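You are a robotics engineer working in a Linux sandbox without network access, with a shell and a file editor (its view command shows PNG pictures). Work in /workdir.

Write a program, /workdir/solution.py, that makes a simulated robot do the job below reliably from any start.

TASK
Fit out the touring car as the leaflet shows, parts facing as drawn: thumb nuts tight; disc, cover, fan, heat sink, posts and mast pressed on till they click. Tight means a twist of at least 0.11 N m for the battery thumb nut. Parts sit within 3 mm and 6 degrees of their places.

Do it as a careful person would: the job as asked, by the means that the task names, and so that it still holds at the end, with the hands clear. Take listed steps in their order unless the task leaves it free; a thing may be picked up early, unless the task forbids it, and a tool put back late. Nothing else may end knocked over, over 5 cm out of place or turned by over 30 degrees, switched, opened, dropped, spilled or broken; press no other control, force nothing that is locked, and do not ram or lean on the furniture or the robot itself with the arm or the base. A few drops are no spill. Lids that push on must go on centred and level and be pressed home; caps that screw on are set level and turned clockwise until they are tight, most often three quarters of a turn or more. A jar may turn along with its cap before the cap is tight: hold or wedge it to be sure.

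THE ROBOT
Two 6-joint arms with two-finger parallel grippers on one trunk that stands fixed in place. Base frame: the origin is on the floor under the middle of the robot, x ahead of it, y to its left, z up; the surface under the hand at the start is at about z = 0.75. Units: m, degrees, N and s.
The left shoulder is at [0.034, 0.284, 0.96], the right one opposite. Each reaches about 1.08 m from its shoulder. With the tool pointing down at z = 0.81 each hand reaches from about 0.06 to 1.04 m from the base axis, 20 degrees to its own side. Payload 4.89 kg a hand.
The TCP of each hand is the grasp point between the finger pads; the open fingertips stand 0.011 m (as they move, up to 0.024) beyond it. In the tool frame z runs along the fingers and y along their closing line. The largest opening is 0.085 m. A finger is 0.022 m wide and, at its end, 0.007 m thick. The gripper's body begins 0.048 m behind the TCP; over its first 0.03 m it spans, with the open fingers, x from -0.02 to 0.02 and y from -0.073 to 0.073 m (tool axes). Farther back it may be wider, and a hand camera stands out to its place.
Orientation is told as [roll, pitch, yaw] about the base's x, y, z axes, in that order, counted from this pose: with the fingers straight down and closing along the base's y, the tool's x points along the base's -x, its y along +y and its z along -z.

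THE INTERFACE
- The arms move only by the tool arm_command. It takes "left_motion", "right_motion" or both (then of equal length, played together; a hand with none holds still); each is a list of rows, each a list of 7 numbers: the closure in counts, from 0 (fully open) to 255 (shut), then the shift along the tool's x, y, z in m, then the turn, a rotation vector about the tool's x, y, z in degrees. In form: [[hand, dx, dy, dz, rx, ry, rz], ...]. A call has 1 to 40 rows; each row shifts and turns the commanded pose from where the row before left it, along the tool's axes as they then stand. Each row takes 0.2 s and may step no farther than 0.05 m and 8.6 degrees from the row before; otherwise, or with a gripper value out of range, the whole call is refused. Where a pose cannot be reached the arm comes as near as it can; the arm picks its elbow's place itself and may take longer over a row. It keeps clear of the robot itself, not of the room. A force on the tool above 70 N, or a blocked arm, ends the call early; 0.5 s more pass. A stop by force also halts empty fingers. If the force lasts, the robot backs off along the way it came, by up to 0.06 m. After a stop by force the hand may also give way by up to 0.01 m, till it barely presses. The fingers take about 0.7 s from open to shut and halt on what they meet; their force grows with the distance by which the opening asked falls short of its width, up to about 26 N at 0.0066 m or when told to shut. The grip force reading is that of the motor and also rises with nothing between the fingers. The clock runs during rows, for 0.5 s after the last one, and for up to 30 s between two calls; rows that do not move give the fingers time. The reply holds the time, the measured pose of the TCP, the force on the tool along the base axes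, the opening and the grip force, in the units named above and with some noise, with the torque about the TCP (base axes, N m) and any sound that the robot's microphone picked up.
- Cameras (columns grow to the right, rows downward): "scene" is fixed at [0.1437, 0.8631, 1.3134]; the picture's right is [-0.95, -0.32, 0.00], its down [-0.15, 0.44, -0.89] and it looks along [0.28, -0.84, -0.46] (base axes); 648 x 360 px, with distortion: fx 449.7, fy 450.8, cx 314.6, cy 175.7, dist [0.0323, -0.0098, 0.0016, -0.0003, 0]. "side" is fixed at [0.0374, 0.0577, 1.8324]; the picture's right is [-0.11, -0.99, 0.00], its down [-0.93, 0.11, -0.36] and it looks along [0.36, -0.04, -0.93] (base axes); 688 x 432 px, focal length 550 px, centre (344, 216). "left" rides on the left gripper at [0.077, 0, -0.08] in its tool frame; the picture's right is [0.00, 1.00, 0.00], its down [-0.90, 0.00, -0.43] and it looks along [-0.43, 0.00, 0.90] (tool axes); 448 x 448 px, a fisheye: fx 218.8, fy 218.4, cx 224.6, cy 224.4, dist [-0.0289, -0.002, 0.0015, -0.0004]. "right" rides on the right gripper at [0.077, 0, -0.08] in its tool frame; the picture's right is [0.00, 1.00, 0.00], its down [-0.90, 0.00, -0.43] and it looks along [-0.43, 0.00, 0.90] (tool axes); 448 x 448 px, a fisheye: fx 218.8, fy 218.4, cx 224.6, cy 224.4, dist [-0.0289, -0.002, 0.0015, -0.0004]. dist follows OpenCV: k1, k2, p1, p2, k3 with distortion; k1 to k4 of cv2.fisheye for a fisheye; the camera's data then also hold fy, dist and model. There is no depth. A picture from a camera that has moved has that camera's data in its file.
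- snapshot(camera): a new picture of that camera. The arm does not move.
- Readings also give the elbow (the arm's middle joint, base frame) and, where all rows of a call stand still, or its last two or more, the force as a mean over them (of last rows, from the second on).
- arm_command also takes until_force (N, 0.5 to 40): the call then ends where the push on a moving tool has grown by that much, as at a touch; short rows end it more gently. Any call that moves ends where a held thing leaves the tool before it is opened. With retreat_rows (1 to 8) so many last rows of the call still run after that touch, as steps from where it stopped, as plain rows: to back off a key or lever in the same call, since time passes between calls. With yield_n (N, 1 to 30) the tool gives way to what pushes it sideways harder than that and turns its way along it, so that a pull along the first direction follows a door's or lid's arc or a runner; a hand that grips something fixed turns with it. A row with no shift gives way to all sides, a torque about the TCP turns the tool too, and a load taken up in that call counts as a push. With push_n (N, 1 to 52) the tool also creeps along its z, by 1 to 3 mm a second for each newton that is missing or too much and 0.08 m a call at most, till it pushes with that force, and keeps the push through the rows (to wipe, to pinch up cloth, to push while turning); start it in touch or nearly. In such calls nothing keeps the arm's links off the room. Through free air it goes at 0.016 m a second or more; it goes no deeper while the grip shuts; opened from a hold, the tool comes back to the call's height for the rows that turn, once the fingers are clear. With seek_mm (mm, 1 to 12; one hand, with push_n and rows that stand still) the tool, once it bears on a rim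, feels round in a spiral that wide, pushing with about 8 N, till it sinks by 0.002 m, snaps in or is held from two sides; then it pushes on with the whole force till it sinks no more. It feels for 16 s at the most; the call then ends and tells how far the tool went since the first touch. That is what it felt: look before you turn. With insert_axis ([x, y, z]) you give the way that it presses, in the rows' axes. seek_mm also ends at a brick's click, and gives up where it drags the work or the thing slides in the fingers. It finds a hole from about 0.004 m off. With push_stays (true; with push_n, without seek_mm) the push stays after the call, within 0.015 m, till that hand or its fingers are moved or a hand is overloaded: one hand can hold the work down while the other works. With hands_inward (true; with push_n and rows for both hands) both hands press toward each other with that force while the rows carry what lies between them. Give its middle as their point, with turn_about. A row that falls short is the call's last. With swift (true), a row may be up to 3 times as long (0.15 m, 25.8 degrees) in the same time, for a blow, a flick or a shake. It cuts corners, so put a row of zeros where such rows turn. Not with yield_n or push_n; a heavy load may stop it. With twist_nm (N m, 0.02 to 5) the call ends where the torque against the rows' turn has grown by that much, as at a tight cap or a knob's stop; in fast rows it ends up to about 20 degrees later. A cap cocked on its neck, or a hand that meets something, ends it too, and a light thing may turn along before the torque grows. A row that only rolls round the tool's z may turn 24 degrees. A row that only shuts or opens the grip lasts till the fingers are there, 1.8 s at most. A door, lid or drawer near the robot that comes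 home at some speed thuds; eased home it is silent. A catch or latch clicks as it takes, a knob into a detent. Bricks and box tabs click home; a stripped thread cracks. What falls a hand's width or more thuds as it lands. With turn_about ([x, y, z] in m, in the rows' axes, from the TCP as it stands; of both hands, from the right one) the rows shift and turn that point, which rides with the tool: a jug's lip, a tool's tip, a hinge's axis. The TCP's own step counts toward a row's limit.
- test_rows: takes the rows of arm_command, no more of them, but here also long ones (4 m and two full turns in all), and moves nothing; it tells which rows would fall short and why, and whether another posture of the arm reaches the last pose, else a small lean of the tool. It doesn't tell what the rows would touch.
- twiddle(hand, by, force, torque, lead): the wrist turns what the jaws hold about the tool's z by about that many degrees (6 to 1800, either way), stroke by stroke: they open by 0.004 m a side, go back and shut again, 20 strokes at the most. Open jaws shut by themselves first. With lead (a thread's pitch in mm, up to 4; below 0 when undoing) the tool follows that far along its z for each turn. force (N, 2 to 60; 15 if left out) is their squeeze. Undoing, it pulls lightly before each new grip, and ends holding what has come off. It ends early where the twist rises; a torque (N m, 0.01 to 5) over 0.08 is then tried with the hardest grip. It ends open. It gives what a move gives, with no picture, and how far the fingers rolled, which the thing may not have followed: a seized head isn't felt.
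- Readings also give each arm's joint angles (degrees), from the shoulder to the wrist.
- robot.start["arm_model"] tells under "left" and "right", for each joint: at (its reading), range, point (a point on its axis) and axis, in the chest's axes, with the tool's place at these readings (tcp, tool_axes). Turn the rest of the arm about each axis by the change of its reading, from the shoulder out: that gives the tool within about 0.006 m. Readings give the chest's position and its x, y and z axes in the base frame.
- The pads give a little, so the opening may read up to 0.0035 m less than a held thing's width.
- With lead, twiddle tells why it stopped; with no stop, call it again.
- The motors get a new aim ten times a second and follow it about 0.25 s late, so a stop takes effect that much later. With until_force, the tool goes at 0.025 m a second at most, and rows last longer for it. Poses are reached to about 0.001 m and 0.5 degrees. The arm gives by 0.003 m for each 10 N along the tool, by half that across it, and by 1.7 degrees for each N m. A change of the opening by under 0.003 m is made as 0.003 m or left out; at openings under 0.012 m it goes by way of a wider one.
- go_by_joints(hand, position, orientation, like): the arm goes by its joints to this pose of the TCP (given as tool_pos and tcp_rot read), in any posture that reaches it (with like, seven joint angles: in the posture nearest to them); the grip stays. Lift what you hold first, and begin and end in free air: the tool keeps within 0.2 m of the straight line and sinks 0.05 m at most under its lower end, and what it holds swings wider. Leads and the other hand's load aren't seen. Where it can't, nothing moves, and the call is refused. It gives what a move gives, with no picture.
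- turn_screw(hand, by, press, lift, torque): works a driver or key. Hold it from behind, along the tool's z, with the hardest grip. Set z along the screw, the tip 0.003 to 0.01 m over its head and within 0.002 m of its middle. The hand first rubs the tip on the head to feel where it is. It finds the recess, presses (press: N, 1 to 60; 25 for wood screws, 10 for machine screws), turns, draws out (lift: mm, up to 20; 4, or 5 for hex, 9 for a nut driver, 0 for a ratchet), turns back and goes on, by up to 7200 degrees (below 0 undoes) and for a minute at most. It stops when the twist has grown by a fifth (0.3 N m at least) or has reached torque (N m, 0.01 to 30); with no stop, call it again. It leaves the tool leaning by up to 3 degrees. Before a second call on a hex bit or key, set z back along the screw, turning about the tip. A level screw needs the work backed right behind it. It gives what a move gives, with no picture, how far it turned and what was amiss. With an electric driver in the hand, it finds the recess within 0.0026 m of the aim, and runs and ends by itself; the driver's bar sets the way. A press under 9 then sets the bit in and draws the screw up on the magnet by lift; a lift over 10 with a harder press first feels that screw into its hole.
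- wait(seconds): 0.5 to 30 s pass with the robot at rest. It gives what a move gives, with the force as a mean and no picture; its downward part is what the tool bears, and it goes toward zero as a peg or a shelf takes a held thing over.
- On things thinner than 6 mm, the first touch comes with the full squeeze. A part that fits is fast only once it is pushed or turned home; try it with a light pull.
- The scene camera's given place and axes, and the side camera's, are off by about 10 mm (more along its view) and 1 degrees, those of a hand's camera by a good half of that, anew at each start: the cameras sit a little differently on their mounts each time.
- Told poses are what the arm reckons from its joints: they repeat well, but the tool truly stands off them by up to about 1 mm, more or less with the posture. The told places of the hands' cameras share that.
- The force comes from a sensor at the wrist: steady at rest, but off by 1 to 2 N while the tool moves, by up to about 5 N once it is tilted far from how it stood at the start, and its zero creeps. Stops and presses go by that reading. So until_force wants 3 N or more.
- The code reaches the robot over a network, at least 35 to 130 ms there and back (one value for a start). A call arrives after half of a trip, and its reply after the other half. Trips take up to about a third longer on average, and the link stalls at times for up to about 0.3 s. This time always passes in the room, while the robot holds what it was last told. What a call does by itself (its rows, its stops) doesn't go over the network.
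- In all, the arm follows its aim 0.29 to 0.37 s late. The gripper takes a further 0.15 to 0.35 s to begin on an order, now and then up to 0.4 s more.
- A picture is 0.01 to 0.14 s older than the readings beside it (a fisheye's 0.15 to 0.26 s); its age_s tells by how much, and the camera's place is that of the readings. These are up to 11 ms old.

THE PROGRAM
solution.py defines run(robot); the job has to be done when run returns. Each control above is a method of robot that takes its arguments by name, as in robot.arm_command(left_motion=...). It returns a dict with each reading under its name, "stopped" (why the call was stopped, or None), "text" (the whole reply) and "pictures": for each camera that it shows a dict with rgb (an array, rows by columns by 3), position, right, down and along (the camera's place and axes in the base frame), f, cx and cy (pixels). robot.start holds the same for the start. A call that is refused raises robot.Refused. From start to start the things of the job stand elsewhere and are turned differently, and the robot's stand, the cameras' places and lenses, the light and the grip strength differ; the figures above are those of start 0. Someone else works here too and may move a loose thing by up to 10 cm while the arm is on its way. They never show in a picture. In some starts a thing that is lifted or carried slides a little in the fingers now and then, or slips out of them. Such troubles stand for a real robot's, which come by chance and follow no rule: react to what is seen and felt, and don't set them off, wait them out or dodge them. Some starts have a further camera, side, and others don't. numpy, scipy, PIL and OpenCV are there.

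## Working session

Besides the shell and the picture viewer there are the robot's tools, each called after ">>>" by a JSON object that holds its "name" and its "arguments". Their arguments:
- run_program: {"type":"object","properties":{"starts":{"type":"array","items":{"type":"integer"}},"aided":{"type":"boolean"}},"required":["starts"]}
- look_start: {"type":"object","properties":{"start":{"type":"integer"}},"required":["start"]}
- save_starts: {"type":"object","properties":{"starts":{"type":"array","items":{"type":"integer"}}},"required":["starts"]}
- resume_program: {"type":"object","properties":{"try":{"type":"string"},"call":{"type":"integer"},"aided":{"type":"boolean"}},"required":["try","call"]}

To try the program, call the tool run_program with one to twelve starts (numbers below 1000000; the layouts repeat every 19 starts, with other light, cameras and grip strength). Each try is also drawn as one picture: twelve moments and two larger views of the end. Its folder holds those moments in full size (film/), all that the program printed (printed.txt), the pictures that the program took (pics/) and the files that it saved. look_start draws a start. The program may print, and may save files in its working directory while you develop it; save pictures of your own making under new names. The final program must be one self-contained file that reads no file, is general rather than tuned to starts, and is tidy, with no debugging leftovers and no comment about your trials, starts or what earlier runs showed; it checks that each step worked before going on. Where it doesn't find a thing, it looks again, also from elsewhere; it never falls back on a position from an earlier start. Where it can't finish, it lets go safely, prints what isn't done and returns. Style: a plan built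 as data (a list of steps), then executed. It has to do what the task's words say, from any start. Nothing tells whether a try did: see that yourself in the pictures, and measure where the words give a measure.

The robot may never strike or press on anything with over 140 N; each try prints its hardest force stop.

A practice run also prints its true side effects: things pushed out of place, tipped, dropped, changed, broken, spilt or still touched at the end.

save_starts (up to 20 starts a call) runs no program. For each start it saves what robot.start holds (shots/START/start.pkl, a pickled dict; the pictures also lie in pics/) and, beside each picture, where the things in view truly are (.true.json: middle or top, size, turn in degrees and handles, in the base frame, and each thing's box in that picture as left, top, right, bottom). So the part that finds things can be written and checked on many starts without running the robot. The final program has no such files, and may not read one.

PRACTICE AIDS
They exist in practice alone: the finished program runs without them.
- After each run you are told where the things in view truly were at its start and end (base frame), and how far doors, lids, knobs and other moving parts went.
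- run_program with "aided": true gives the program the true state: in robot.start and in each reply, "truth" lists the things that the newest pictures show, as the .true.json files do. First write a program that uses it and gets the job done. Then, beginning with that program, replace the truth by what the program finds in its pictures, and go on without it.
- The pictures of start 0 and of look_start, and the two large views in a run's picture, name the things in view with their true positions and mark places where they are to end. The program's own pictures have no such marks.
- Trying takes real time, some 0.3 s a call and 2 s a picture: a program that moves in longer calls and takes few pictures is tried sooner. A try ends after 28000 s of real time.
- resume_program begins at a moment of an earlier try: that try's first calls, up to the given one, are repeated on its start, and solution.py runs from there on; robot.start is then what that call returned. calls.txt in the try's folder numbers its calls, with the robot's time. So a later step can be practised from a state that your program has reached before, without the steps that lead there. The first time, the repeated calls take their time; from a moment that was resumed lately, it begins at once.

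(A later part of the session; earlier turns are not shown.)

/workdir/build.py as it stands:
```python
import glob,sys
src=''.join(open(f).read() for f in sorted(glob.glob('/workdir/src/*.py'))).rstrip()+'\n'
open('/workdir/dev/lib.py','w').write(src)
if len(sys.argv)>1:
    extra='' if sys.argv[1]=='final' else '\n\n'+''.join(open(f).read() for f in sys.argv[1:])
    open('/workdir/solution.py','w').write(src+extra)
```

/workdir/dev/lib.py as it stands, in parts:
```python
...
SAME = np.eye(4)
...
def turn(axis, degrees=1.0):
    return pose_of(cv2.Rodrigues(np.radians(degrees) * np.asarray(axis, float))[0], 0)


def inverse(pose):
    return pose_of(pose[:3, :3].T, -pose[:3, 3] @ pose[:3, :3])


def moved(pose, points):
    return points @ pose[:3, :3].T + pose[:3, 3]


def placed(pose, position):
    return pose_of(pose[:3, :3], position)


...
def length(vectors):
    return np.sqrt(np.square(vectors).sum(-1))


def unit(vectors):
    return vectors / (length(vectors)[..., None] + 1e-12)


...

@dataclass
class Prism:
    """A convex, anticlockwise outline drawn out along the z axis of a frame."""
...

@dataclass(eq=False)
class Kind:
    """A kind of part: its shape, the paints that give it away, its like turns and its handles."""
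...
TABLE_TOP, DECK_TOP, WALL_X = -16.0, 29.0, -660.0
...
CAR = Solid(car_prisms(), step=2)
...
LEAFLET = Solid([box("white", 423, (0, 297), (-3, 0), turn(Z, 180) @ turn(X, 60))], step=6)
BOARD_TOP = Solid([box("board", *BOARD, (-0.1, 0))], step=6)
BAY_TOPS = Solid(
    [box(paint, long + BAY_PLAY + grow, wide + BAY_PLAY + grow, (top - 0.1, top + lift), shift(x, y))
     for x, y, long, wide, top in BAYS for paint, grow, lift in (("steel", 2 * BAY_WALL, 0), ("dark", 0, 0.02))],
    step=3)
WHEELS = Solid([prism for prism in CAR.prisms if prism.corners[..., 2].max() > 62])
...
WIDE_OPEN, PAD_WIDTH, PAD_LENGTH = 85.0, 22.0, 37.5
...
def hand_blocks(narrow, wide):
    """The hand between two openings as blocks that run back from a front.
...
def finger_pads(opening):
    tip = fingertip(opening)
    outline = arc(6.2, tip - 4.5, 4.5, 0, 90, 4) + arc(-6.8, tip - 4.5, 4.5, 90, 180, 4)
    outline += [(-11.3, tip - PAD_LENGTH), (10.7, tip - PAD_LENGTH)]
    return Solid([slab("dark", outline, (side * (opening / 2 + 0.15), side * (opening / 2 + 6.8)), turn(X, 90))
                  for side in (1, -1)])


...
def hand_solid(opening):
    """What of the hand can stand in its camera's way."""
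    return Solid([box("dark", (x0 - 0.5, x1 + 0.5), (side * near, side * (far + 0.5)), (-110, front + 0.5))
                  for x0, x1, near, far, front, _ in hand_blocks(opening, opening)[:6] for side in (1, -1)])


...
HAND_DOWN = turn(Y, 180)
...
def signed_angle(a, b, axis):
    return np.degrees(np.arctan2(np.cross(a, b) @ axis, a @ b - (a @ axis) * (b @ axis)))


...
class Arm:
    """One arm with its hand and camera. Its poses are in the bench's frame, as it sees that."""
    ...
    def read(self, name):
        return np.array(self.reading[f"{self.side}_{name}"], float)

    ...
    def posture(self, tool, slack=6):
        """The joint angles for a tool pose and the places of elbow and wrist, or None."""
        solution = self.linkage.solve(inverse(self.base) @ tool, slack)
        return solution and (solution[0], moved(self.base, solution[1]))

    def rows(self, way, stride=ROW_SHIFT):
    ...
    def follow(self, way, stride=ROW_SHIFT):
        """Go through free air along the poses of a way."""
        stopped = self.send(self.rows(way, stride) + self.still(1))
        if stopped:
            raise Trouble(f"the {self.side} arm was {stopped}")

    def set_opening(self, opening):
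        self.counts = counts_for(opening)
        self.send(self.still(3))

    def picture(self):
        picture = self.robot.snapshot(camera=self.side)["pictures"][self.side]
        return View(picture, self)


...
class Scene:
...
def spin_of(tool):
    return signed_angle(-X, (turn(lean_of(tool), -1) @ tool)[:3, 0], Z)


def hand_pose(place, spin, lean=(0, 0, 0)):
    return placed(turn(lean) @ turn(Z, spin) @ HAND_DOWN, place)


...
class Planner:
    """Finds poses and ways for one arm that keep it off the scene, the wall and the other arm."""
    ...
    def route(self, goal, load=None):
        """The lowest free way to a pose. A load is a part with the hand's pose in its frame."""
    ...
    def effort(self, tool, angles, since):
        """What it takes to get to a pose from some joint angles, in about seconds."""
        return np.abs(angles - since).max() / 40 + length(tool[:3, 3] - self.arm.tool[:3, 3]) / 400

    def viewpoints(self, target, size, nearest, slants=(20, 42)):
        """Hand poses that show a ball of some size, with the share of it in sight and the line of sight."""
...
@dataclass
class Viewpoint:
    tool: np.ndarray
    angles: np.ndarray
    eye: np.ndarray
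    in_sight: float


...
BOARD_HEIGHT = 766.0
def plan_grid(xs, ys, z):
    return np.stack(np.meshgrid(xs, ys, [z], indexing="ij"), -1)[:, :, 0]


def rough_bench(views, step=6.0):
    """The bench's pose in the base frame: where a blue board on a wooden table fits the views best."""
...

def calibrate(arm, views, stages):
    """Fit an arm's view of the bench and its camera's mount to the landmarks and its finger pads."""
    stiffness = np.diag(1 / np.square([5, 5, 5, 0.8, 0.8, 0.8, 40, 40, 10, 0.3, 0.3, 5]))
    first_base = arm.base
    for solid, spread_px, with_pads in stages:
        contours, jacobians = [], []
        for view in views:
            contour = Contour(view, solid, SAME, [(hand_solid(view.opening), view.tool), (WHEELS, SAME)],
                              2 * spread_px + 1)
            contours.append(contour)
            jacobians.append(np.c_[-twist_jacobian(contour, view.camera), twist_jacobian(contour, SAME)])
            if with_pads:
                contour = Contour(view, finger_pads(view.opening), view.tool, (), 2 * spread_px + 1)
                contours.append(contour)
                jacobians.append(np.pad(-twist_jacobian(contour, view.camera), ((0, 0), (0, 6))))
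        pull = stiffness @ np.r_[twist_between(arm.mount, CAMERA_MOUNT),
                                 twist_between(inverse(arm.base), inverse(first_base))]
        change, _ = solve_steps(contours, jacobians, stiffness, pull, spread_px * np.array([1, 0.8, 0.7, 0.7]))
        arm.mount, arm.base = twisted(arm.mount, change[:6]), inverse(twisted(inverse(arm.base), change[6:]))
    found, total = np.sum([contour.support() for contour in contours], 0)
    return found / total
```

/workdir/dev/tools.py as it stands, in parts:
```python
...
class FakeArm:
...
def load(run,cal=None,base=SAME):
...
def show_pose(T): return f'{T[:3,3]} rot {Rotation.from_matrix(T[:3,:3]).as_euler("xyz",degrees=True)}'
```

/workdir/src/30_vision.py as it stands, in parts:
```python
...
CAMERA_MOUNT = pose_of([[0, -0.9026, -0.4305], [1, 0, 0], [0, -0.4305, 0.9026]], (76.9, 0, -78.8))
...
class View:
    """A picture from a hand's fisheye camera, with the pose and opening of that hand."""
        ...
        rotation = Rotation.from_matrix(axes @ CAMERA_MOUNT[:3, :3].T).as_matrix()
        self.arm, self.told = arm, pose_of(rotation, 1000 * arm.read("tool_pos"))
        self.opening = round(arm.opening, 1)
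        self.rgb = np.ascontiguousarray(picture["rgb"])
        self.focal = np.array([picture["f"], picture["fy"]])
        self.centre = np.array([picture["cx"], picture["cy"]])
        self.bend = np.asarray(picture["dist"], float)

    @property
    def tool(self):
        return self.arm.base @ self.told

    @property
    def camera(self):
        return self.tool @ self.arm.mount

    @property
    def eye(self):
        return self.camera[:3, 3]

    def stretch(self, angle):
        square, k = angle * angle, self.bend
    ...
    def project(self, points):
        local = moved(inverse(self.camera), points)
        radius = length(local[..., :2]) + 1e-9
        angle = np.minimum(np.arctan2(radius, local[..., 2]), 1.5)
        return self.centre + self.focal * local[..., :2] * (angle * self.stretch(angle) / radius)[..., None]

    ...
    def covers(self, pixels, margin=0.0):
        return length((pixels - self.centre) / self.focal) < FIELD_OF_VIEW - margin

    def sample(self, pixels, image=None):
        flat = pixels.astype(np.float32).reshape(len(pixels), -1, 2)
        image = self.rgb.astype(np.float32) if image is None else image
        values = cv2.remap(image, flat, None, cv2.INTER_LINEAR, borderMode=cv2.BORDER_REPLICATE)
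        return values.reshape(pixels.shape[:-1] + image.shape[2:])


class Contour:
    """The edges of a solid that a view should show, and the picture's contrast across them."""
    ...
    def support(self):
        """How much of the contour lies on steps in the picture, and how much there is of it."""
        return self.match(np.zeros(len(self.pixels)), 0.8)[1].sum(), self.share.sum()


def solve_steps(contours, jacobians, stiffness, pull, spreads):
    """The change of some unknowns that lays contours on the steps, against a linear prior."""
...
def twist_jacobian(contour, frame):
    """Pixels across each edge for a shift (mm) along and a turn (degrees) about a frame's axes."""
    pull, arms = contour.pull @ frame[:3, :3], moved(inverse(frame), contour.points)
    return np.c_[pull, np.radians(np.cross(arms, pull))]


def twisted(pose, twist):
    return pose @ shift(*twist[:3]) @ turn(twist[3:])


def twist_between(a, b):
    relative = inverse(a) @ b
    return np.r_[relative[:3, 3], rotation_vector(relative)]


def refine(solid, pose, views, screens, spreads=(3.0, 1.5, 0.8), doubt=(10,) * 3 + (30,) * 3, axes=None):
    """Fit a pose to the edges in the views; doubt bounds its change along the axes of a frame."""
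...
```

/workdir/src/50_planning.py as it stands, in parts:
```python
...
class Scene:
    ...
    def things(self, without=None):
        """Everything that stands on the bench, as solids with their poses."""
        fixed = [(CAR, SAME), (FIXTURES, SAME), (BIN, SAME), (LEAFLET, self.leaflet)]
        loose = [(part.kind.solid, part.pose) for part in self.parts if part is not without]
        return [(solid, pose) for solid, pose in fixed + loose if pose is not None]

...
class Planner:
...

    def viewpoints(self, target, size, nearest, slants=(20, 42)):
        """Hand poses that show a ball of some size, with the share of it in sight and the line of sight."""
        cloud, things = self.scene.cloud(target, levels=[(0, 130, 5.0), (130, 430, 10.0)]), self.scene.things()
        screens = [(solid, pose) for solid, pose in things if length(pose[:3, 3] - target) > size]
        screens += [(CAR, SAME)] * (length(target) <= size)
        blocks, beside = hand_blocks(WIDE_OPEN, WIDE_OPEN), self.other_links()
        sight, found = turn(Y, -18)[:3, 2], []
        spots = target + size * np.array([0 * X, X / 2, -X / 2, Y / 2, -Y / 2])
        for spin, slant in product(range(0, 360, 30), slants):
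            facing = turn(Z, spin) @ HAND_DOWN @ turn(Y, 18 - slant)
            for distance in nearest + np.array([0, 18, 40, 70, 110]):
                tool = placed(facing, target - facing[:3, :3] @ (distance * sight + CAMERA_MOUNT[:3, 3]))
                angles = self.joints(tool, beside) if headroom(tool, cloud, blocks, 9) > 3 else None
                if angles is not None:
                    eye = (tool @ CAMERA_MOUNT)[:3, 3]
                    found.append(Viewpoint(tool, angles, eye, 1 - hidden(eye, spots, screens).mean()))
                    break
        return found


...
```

```bash
cd /workdir; python3 - <<'EOF'
s=open('src/55_calibration.py').read()
s=s[:s.index('def calibrate(')]
open('src/55_calibration.py','w').write(s)
s=open('src/30_vision.py').read()
s=s.replace('''    @property
    def eye(self):''','''    @property
    def hand(self):
        return hand_solid(self.opening), self.tool

    @property
    def eye(self):''')
open('src/30_vision.py','w').write(s)
EOF
cat >> src/55_calibration.py <<'EOF'
def calibrate(arm, views, solids, spreads):
    """Fit an arm's view of the bench and its camera's mount; tell what share of the edges agree."""
    stiffness = np.diag(1 / np.square([5, 5, 5, 0.8, 0.8, 0.8, 40, 40, 3, 0.02, 0.02, 5]))
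    for spread_px in spreads:
        contours, jacobians, reach = [], [], 2 * spread_px + 1
        for view, solid in product(views, solids):
            contour = Contour(view, solid, SAME, [view.hand, (WHEELS, SAME)], reach)
            contours.append(contour)
            jacobians.append(np.c_[-twist_jacobian(contour, view.camera), twist_jacobian(contour, SAME)])
        for view in views[:6] if spread_px < 2 else []:
            contour = Contour(view, finger_pads(view.opening), view.tool, (), reach)
            contours.append(contour)
            jacobians.append(np.pad(-twist_jacobian(contour, view.camera), ((0, 0), (0, 6))))
        bench = inverse(arm.base)
        level = placed(turn(Z, signed_angle(X, bench[:3, 0], Z)), (*bench[:2, 3], BOARD_HEIGHT))
        pull = stiffness @ np.r_[twist_between(arm.mount, CAMERA_MOUNT), twist_between(bench, level)]
        change, _ = solve_steps(contours, jacobians, stiffness, pull, spread_px * np.array([1, 0.8, 0.7, 0.7]))
        arm.mount, arm.base = twisted(arm.mount, change[:6]), inverse(twisted(bench, change[6:]))
    found, total = np.sum([contour.support() for contour in contours], 0)
    return found / total


def find_leaflet(views):
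    """The pose of the leaflet on its stand behind the board: a white sheet on a darker table."""
    def border(inset):
        corners = np.array([(-211, 200), (-211, 0), (211, 0), (211, 200)]) + inset * np.array(
            [(1, 0), (1, 1), (-1, 1), (-1, 0)])
        flat = np.vstack([np.linspace(a, b, 14) for a, b in zip(corners, corners[1:])])
        return moved(LEAFLET.prisms[0].frame, np.c_[flat, 0 * flat[:, 0]])

    headings = np.array([turn(Z, heading) for heading in range(-36, 37, 3)])
    places = plan_grid(range(-240, 240, 12), range(-330, -110, 10), TABLE_TOP + 3).reshape(-1, 3)
    scores = np.zeros((len(headings), len(places)))
    for view in views:
        paleness = view.rgb.min(2).astype(np.float32)
        paleness = cv2.blur(np.minimum(paleness / np.percentile(paleness, 95), 1), (5, 5))
        for heading, row in zip(headings, scores):
            inner, outer = (view.project(places[:, None] + moved(heading, border(inset))) for inset in (12, -12))
            row += ((view.sample(inner, paleness) - view.sample(outer, paleness)) * view.covers(outer, 0.03)).sum(1)
    best_heading, best_place = np.unravel_index(scores.argmax(), scores.shape)
    return refine(LEAFLET, placed(headings[best_heading], places[best_place]), views,
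                  lambda view: [view.hand, (CAR, SAME)], (5, 3, 1.5), (20, 20, 0.3, 0.1, 0.1, 5))


EOF
cat > src/60_cell.py <<'EOF'
# ---------------------------------------------------------------------------------------------
# The work cell: getting about and looking
# ---------------------------------------------------------------------------------------------

PARKS = {"left": hand_pose((380, 500, 1150), 0), "right": hand_pose((330, -350, 1170), 0)}
SURVEY_COLUMNS = {"left": (380, 270, 140, 0), "right": (-140, -280, -420)}
SURVEY_ROWS = (200, 40, -150)


class Cell:
    """Both arms and what they know of the bench. One arm works while the other is parked."""

    def __init__(self, robot, scene):
        self.robot, self.scene = robot, scene
        self.arms = [Arm(robot, side) for side in ("left", "right")]
        self.planners = {arm: Planner(scene, arm, other) for arm, other in (self.arms, self.arms[::-1])}
        self.parked = set()

    def park(self, arm):
        if arm not in self.parked:
            arm.follow(self.planners[arm].route(arm.base @ PARKS[arm.side]))
            self.parked.add(arm)

    def call_up(self, arm):
        """Give an arm the bench to itself."""
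        self.park(self.planners[arm].other)
        self.parked.discard(arm)
        return self.planners[arm]

    def go(self, arm, goal, load=None):
        arm.follow(self.call_up(arm).route(goal, load))

    def look(self, arm, target, size, nearest, count, slants=(20, 42)):
        """Pictures of a place from directions that differ, are open and are easy to get to."""
        planner, views = self.call_up(arm), []
        if arm.opening < WIDE_OPEN - 2:
            arm.set_opening(WIDE_OPEN)
        choices = planner.viewpoints(np.asarray(target, float), size, nearest, slants)

        def merit(choice):
            sight = unit(choice.eye - target)
            apart = min([length(sight - unit(view.eye - target)) for view in views], default=0)
            return (4 * choice.in_sight + 3 * min(apart, 0.9) - length(choice.eye - target) / 60
                    - 0.25 * planner.effort(choice.tool, choice.angles, angles))

        while choices and len(views) < count:
            angles = arm.posture(arm.tool, slack=-5)[0]
            choice = max(choices, key=merit)
            choices.remove(choice)
            try:
                way = planner.route(choice.tool)
            except Trouble:
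                continue
            arm.follow(way)
            views.append(arm.picture())
        return views

    def get_bearings(self):
        """Find the bench and the leaflet, calibrate both cameras and picture the whole bench."""
        first = [View(self.robot.start["pictures"][arm.side], arm) for arm in self.arms]
        base = inverse(rough_bench(first))
        for arm in self.arms:
            arm.base = base
        self.scene.leaflet = find_leaflet(first)
        survey = []
        for arm in self.arms:
            views = self.look(arm, (0, 20, DECK_TOP), 60, 200, 6, (8, 30))
            calibrate(arm, views, [BOARD_TOP], (9, 6, 3))
            calibrate(arm, views, [BOARD_TOP, BAY_TOPS], (1.5, 1.0))
            self.scene.leaflet = find_leaflet(first + views)
            columns = SURVEY_COLUMNS[arm.side]
            for index, x in enumerate(sorted(columns, key=abs)):
                for y in SURVEY_ROWS[::(-1) ** index]:
                    views += self.look(arm, (x, y, 0), 30, 215, 1, (18,))
            print(arm.side, calibrate(arm, views, [BOARD_TOP, BAY_TOPS], (1.0, 0.8)))
            survey += views
        return survey


EOF
sed -i 's/^@dataclass$/@dataclass/; s/^class Viewpoint:/class Viewpoint:/' src/50_planning.py
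python3 - <<'EOF'
s=open('/workdir/src/50_planning.py').read()
s=s.replace('@dataclass\nclass Viewpoint','@dataclass(eq=False)\nclass Viewpoint')
open('/workdir/src/50_planning.py','w').write(s)
EOF
cat > dev/fake.py <<'EOF'
"""Kinematic stand-in for the robot: checks planning without the simulator."""
from tools import *
class FakeRobot:
    class Refused(Exception): pass
    def __init__(s,i):
        s.start=pickle.load(open(f'/workdir/shots/{i}/start.pkl','rb')); s.r=dict(s.start); s.t=0; s.calls=0
        s.T={h:Arm(s,h).tool for h in('left','right')}
    def arm_command(s,left_motion=None,right_motion=None,**k):
        h='left' if left_motion else 'right'; rows=left_motion or right_motion; assert len(rows)<=40
        for r in rows:
            assert length(np.array(r[1:4]))<=.05 and length(np.array(r[4:]))<=8.6,r
            s.T[h]=twisted(s.T[h],np.r_[1000*np.array(r[1:4]),r[4:]])
        s.t+=.2*len(rows)+.7; s.calls+=1; s.r=dict(s.r); T=s.T[h]@inverse(HAND_DOWN)
        s.r[h+'_tool_pos']=T[:3,3]/1000; s.r[h+'_tcp_rot']=Rotation.from_matrix(T[:3,:3]).as_euler('xyz',degrees=True)
        s.r[h+'_width']=np.interp(rows[-1][0],[0,100,170,215,255],[85.1,52.3,28.2,13.2,0])/1000; s.r['stopped']=None; s.r['t']=s.t
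        return s.r
    def snapshot(s,camera):
        p=dict(s.start['pictures'][camera]); C=s.T[camera]@CAMERA_MOUNT; p['right'],p['down'],p['along']=C[:3,:3].T
        return dict(pictures={camera:p})
EOF
cat > tmp/t.py <<'EOF'
from fake import *
import lib
for i in map(int,sys.argv[1:]):
    R=FakeRobot(i); c=Cell(R,Scene([])); lib.calibrate=lambda *a:0; f0=find_leaflet; memo=[]
    def fl(v):
        if not memo: memo.append(f0(v))
        return memo[0]
    lib.find_leaflet=fl
    t=time.time(); V=c.get_bearings(); print(i,len(V),'sim',R.t,'cpu',time.time()-t,show_pose(c.scene.leaflet))
    if len(sys.argv)==2:
        for v in V: print(v.arm.side,v.eye,v.tool[:3,3],round(spin_of(v.tool)))
EOF
time ./py tmp/t.py 11;  ./py tmp/t.py 0 9 10 12 13 17 | grep sim
```

```text
Traceback (most recent call last):
  File "/workdir/tmp/t.py", line 9, in <module>
    t=time.time(); V=c.get_bearings(); print(i,len(V),'sim',R.t,'cpu',time.time()-t,show_pose(c.scene.leaflet))
                     ~~~~~~~~~~~~~~^^
  File "/workdir/dev/lib.py", line 1111, in get_bearings
    views = self.look(arm, (0, 20, DECK_TOP), 60, 200, 6, (8, 30))
  File "/workdir/dev/lib.py", line 1082, in look
    choices = planner.viewpoints(np.asarray(target, float), size, nearest, slants)
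  File "/workdir/dev/lib.py", line 943, in viewpoints
    screens += [(CAR, SAME)] * (length(target) <= size)
               ~~~~~~~~~~~~~~^~~~~~~~~~~~~~~~~~~~~~~~~~
TypeError: can't multiply sequence by non-int of type 'numpy.bool'

real	0m2.879s
user	0m2.548s
sys	0m0.201s
Traceback (most recent call last):
  File "/workdir/tmp/t.py", line 9, in <module>
    t=time.time(); V=c.get_bearings(); print(i,len(V),'sim',R.t,'cpu',time.time()-t,show_pose(c.scene.leaflet))
                     ~~~~~~~~~~~~~~^^
  File "/workdir/dev/lib.py", line 1111, in get_bearings
    views = self.look(arm, (0, 20, DECK_TOP), 60, 200, 6, (8, 30))
  File "/workdir/dev/lib.py", line 1082, in look
    choices = planner.viewpoints(np.asarray(target, float), size, nearest, slants)
  File "/workdir/dev/lib.py", line 943, in viewpoints
    screens += [(CAR, SAME)] * (length(target) <= size)
               ~~~~~~~~~~~~~~^~~~~~~~~~~~~~~~~~~~~~~~~~
TypeError: can't multiply sequence by non-int of type 'numpy.bool'
```

```bash
cd /workdir; python3 - <<'EOF'
s=open('src/50_planning.py').read()
old=s[s.index('    def viewpoints('):s.index('        blocks, beside = hand_blocks(WIDE')]
new='''    def viewpoints(self, target, size, nearest, slants, part):
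        """Hand poses that show a place of some size, or a part there, from no nearer than a distance."""
        cloud = self.scene.cloud(target, levels=[(0, 130, 5.0), (130, 430, 10.0)])
        screens = self.scene.things(part)
'''
s=s.replace(old,new)
open('src/50_planning.py','w').write(s)
s=open('src/60_cell.py').read()
s=s.replace('slants=(20, 42)):','slants=(20, 42), part=None):').replace('size, nearest, slants)','size, nearest, slants, part)').replace('(0, 20, DECK_TOP), 60','(0, 20, 42), 60')
open('src/60_cell.py','w').write(s)
EOF
time ./py tmp/t.py 11;  ./py tmp/t.py 0 9 10 12 13 17 | grep sim
```

```text
left 0
right 0
11 33 sim 99.30000000000003 cpu 3.871445655822754 [ -49.19 -157.18  -13.42] rot [ 0.15 -0.11 -0.81]
left [ -0.    47.83 240.05] [ -0.   -14.21 149.1 ] -90
left [100.    20.   215.21] [  8.4   20.   154.12] -180
left [ -0.   -80.   215.21] [ -0.    11.6  154.12] 90
left [  0.    -7.83 240.05] [  0.    54.21 149.1 ] 90
left [ 50.   -66.6  215.21] [  4.2   12.73 154.12] 120
left [ 86.6  -30.   215.21] [  7.27  15.8  154.12] 150
left [ 57.54 166.78 204.48] [ -9.06 205.23 125.68] 150
left [ 57.54   6.78 204.48] [ -9.06  45.23 125.68] 150
left [  57.54 -183.22  204.48] [  -9.06 -144.77  125.68] 150
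left [ 197.54 -183.22  204.48] [ 130.94 -144.77  125.68] 150
left [206.44  40.   204.48] [129.54  40.   125.68] 180
left [206.44 200.   204.48] [129.54 200.   125.68] -180
left [336.44 200.   204.48] [259.54 200.   125.68] 180
left [327.54   6.78 204.48] [260.94  45.23 125.68] 150
left [ 303.22 -207.54  204.48] [ 264.77 -140.94  125.68] 120
left [ 437.54 -183.22  204.48] [ 370.94 -144.77  125.68] 150
left [446.44  40.   204.48] [369.54  40.   125.68] 180
left [437.54 233.22 204.48] [370.94 194.77 125.68] -150
right [-86.6   70.   215.21] [ -7.27  24.2  154.12] -30
right [  0.   -80.   215.21] [ -0.    11.6  154.12] 90
right [-86.6  -30.   215.21] [ -7.27  15.8  154.12] 30
right [ 86.6   70.   215.21] [  7.27  24.2  154.12] -150
right [ 86.6  -30.   215.21] [  7.27  15.8  154.12] 150
right [ 27.83  20.   240.05] [-34.21  20.   149.1 ] -180
right [-82.46 233.22 204.48] [-149.06  194.77  125.68] -150
right [-197.54   73.22  204.48] [-130.94   34.77  125.68] -30
right [-197.54 -116.78  204.48] [-130.94 -155.23  125.68] -30
right [-337.54 -116.78  204.48] [-270.94 -155.23  125.68] -30
right [-337.54   73.22  204.48] [-270.94   34.77  125.68] -30
right [-337.54  233.22  204.48] [-270.94  194.77  125.68] -30
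right [-477.54  233.22  204.48] [-410.94  194.77  125.68] -30
right [-486.44   40.    204.48] [-409.54   40.    125.68] 0
right [-477.54 -183.22  204.48] [-410.94 -144.77  125.68] 30
0 33 sim 97.89999999999999 cpu 3.894172430038452 [ -36.34 -175.6   -12.65] rot [-0.1   0.23  2.12]
9 33 sim 98.89999999999999 cpu 3.0340628623962402 [  55.43 -186.07  -14.34] rot [0.28 0.07 2.95]
10 32 sim 102.00000000000001 cpu 2.931887149810791 [ -30.07 -180.77  -13.01] rot [ 0.   -0.01  2.83]
12 32 sim 103.60000000000001 cpu 2.912611484527588 [ -26.21 -190.21  -13.2 ] rot [ 0.    0.18 -1.37]
13 33 sim 99.30000000000001 cpu 2.9154746532440186 [   7.72 -177.76  -13.1 ] rot [ 0.    0.1  -0.12]
17 33 sim 103.9 cpu 2.8231828212738037 [ -57.46 -195.24  -13.16] rot [ 0.01 -0.03  9.67]
real	0m4.291s
user	0m3.909s
sys	0m0.335s
```

```bash
cd /workdir; cat > dev/x_base.py <<'EOF'
import pickle, time, traceback
np.set_printoptions(suppress=True,linewidth=170,precision=2)
def show_pose(T): return f'{T[:3,3]} rot {Rotation.from_matrix(T[:3,:3]).as_euler("xyz",degrees=True)}'
def dump_views(views,name='views.pkl',**more):
    out=[{**{k:x for k,x in v.__dict__.items() if k in('told','opening','rgb','focal','centre','bend','tag')},'side':v.arm.side} for v in views]
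    pickle.dump(dict(views=out,arms={v.arm.side:(v.arm.base,v.arm.mount) for v in views},**more),open(name,'wb'))
EOF
cat > dev/x_survey.py <<'EOF'
def run(robot):
    t=time.time(); c=Cell(robot,Scene([]))
    V=c.get_bearings()
    for a in c.arms: print(a.side,twist_between(CAMERA_MOUNT,a.mount),show_pose(inverse(a.base)))
    print(show_pose(c.scene.leaflet),len(V),time.time()-t,time.process_time(),a.reading['t'])
    dump_views(V,leaflet=c.scene.leaflet,truth=robot.start.get('truth'))
EOF
cat >> dev/tools.py <<'EOF'
def load_views(run,name='views.pkl'):
    D=pickle.load(open(f'/workdir/runs/{run}/{name}','rb')); A={h:FakeArm(h,*x) for h,x in D['arms'].items()}; V=[]
    for d in D['views']:
        v=View.__new__(View); v.__dict__.update(d); v.arm=A[d['side']]; V.append(v)
    D['A']=A
    return V,D
EOF
python3 build.py dev/x_base.py dev/x_survey.py
```

```text
(no output)
```

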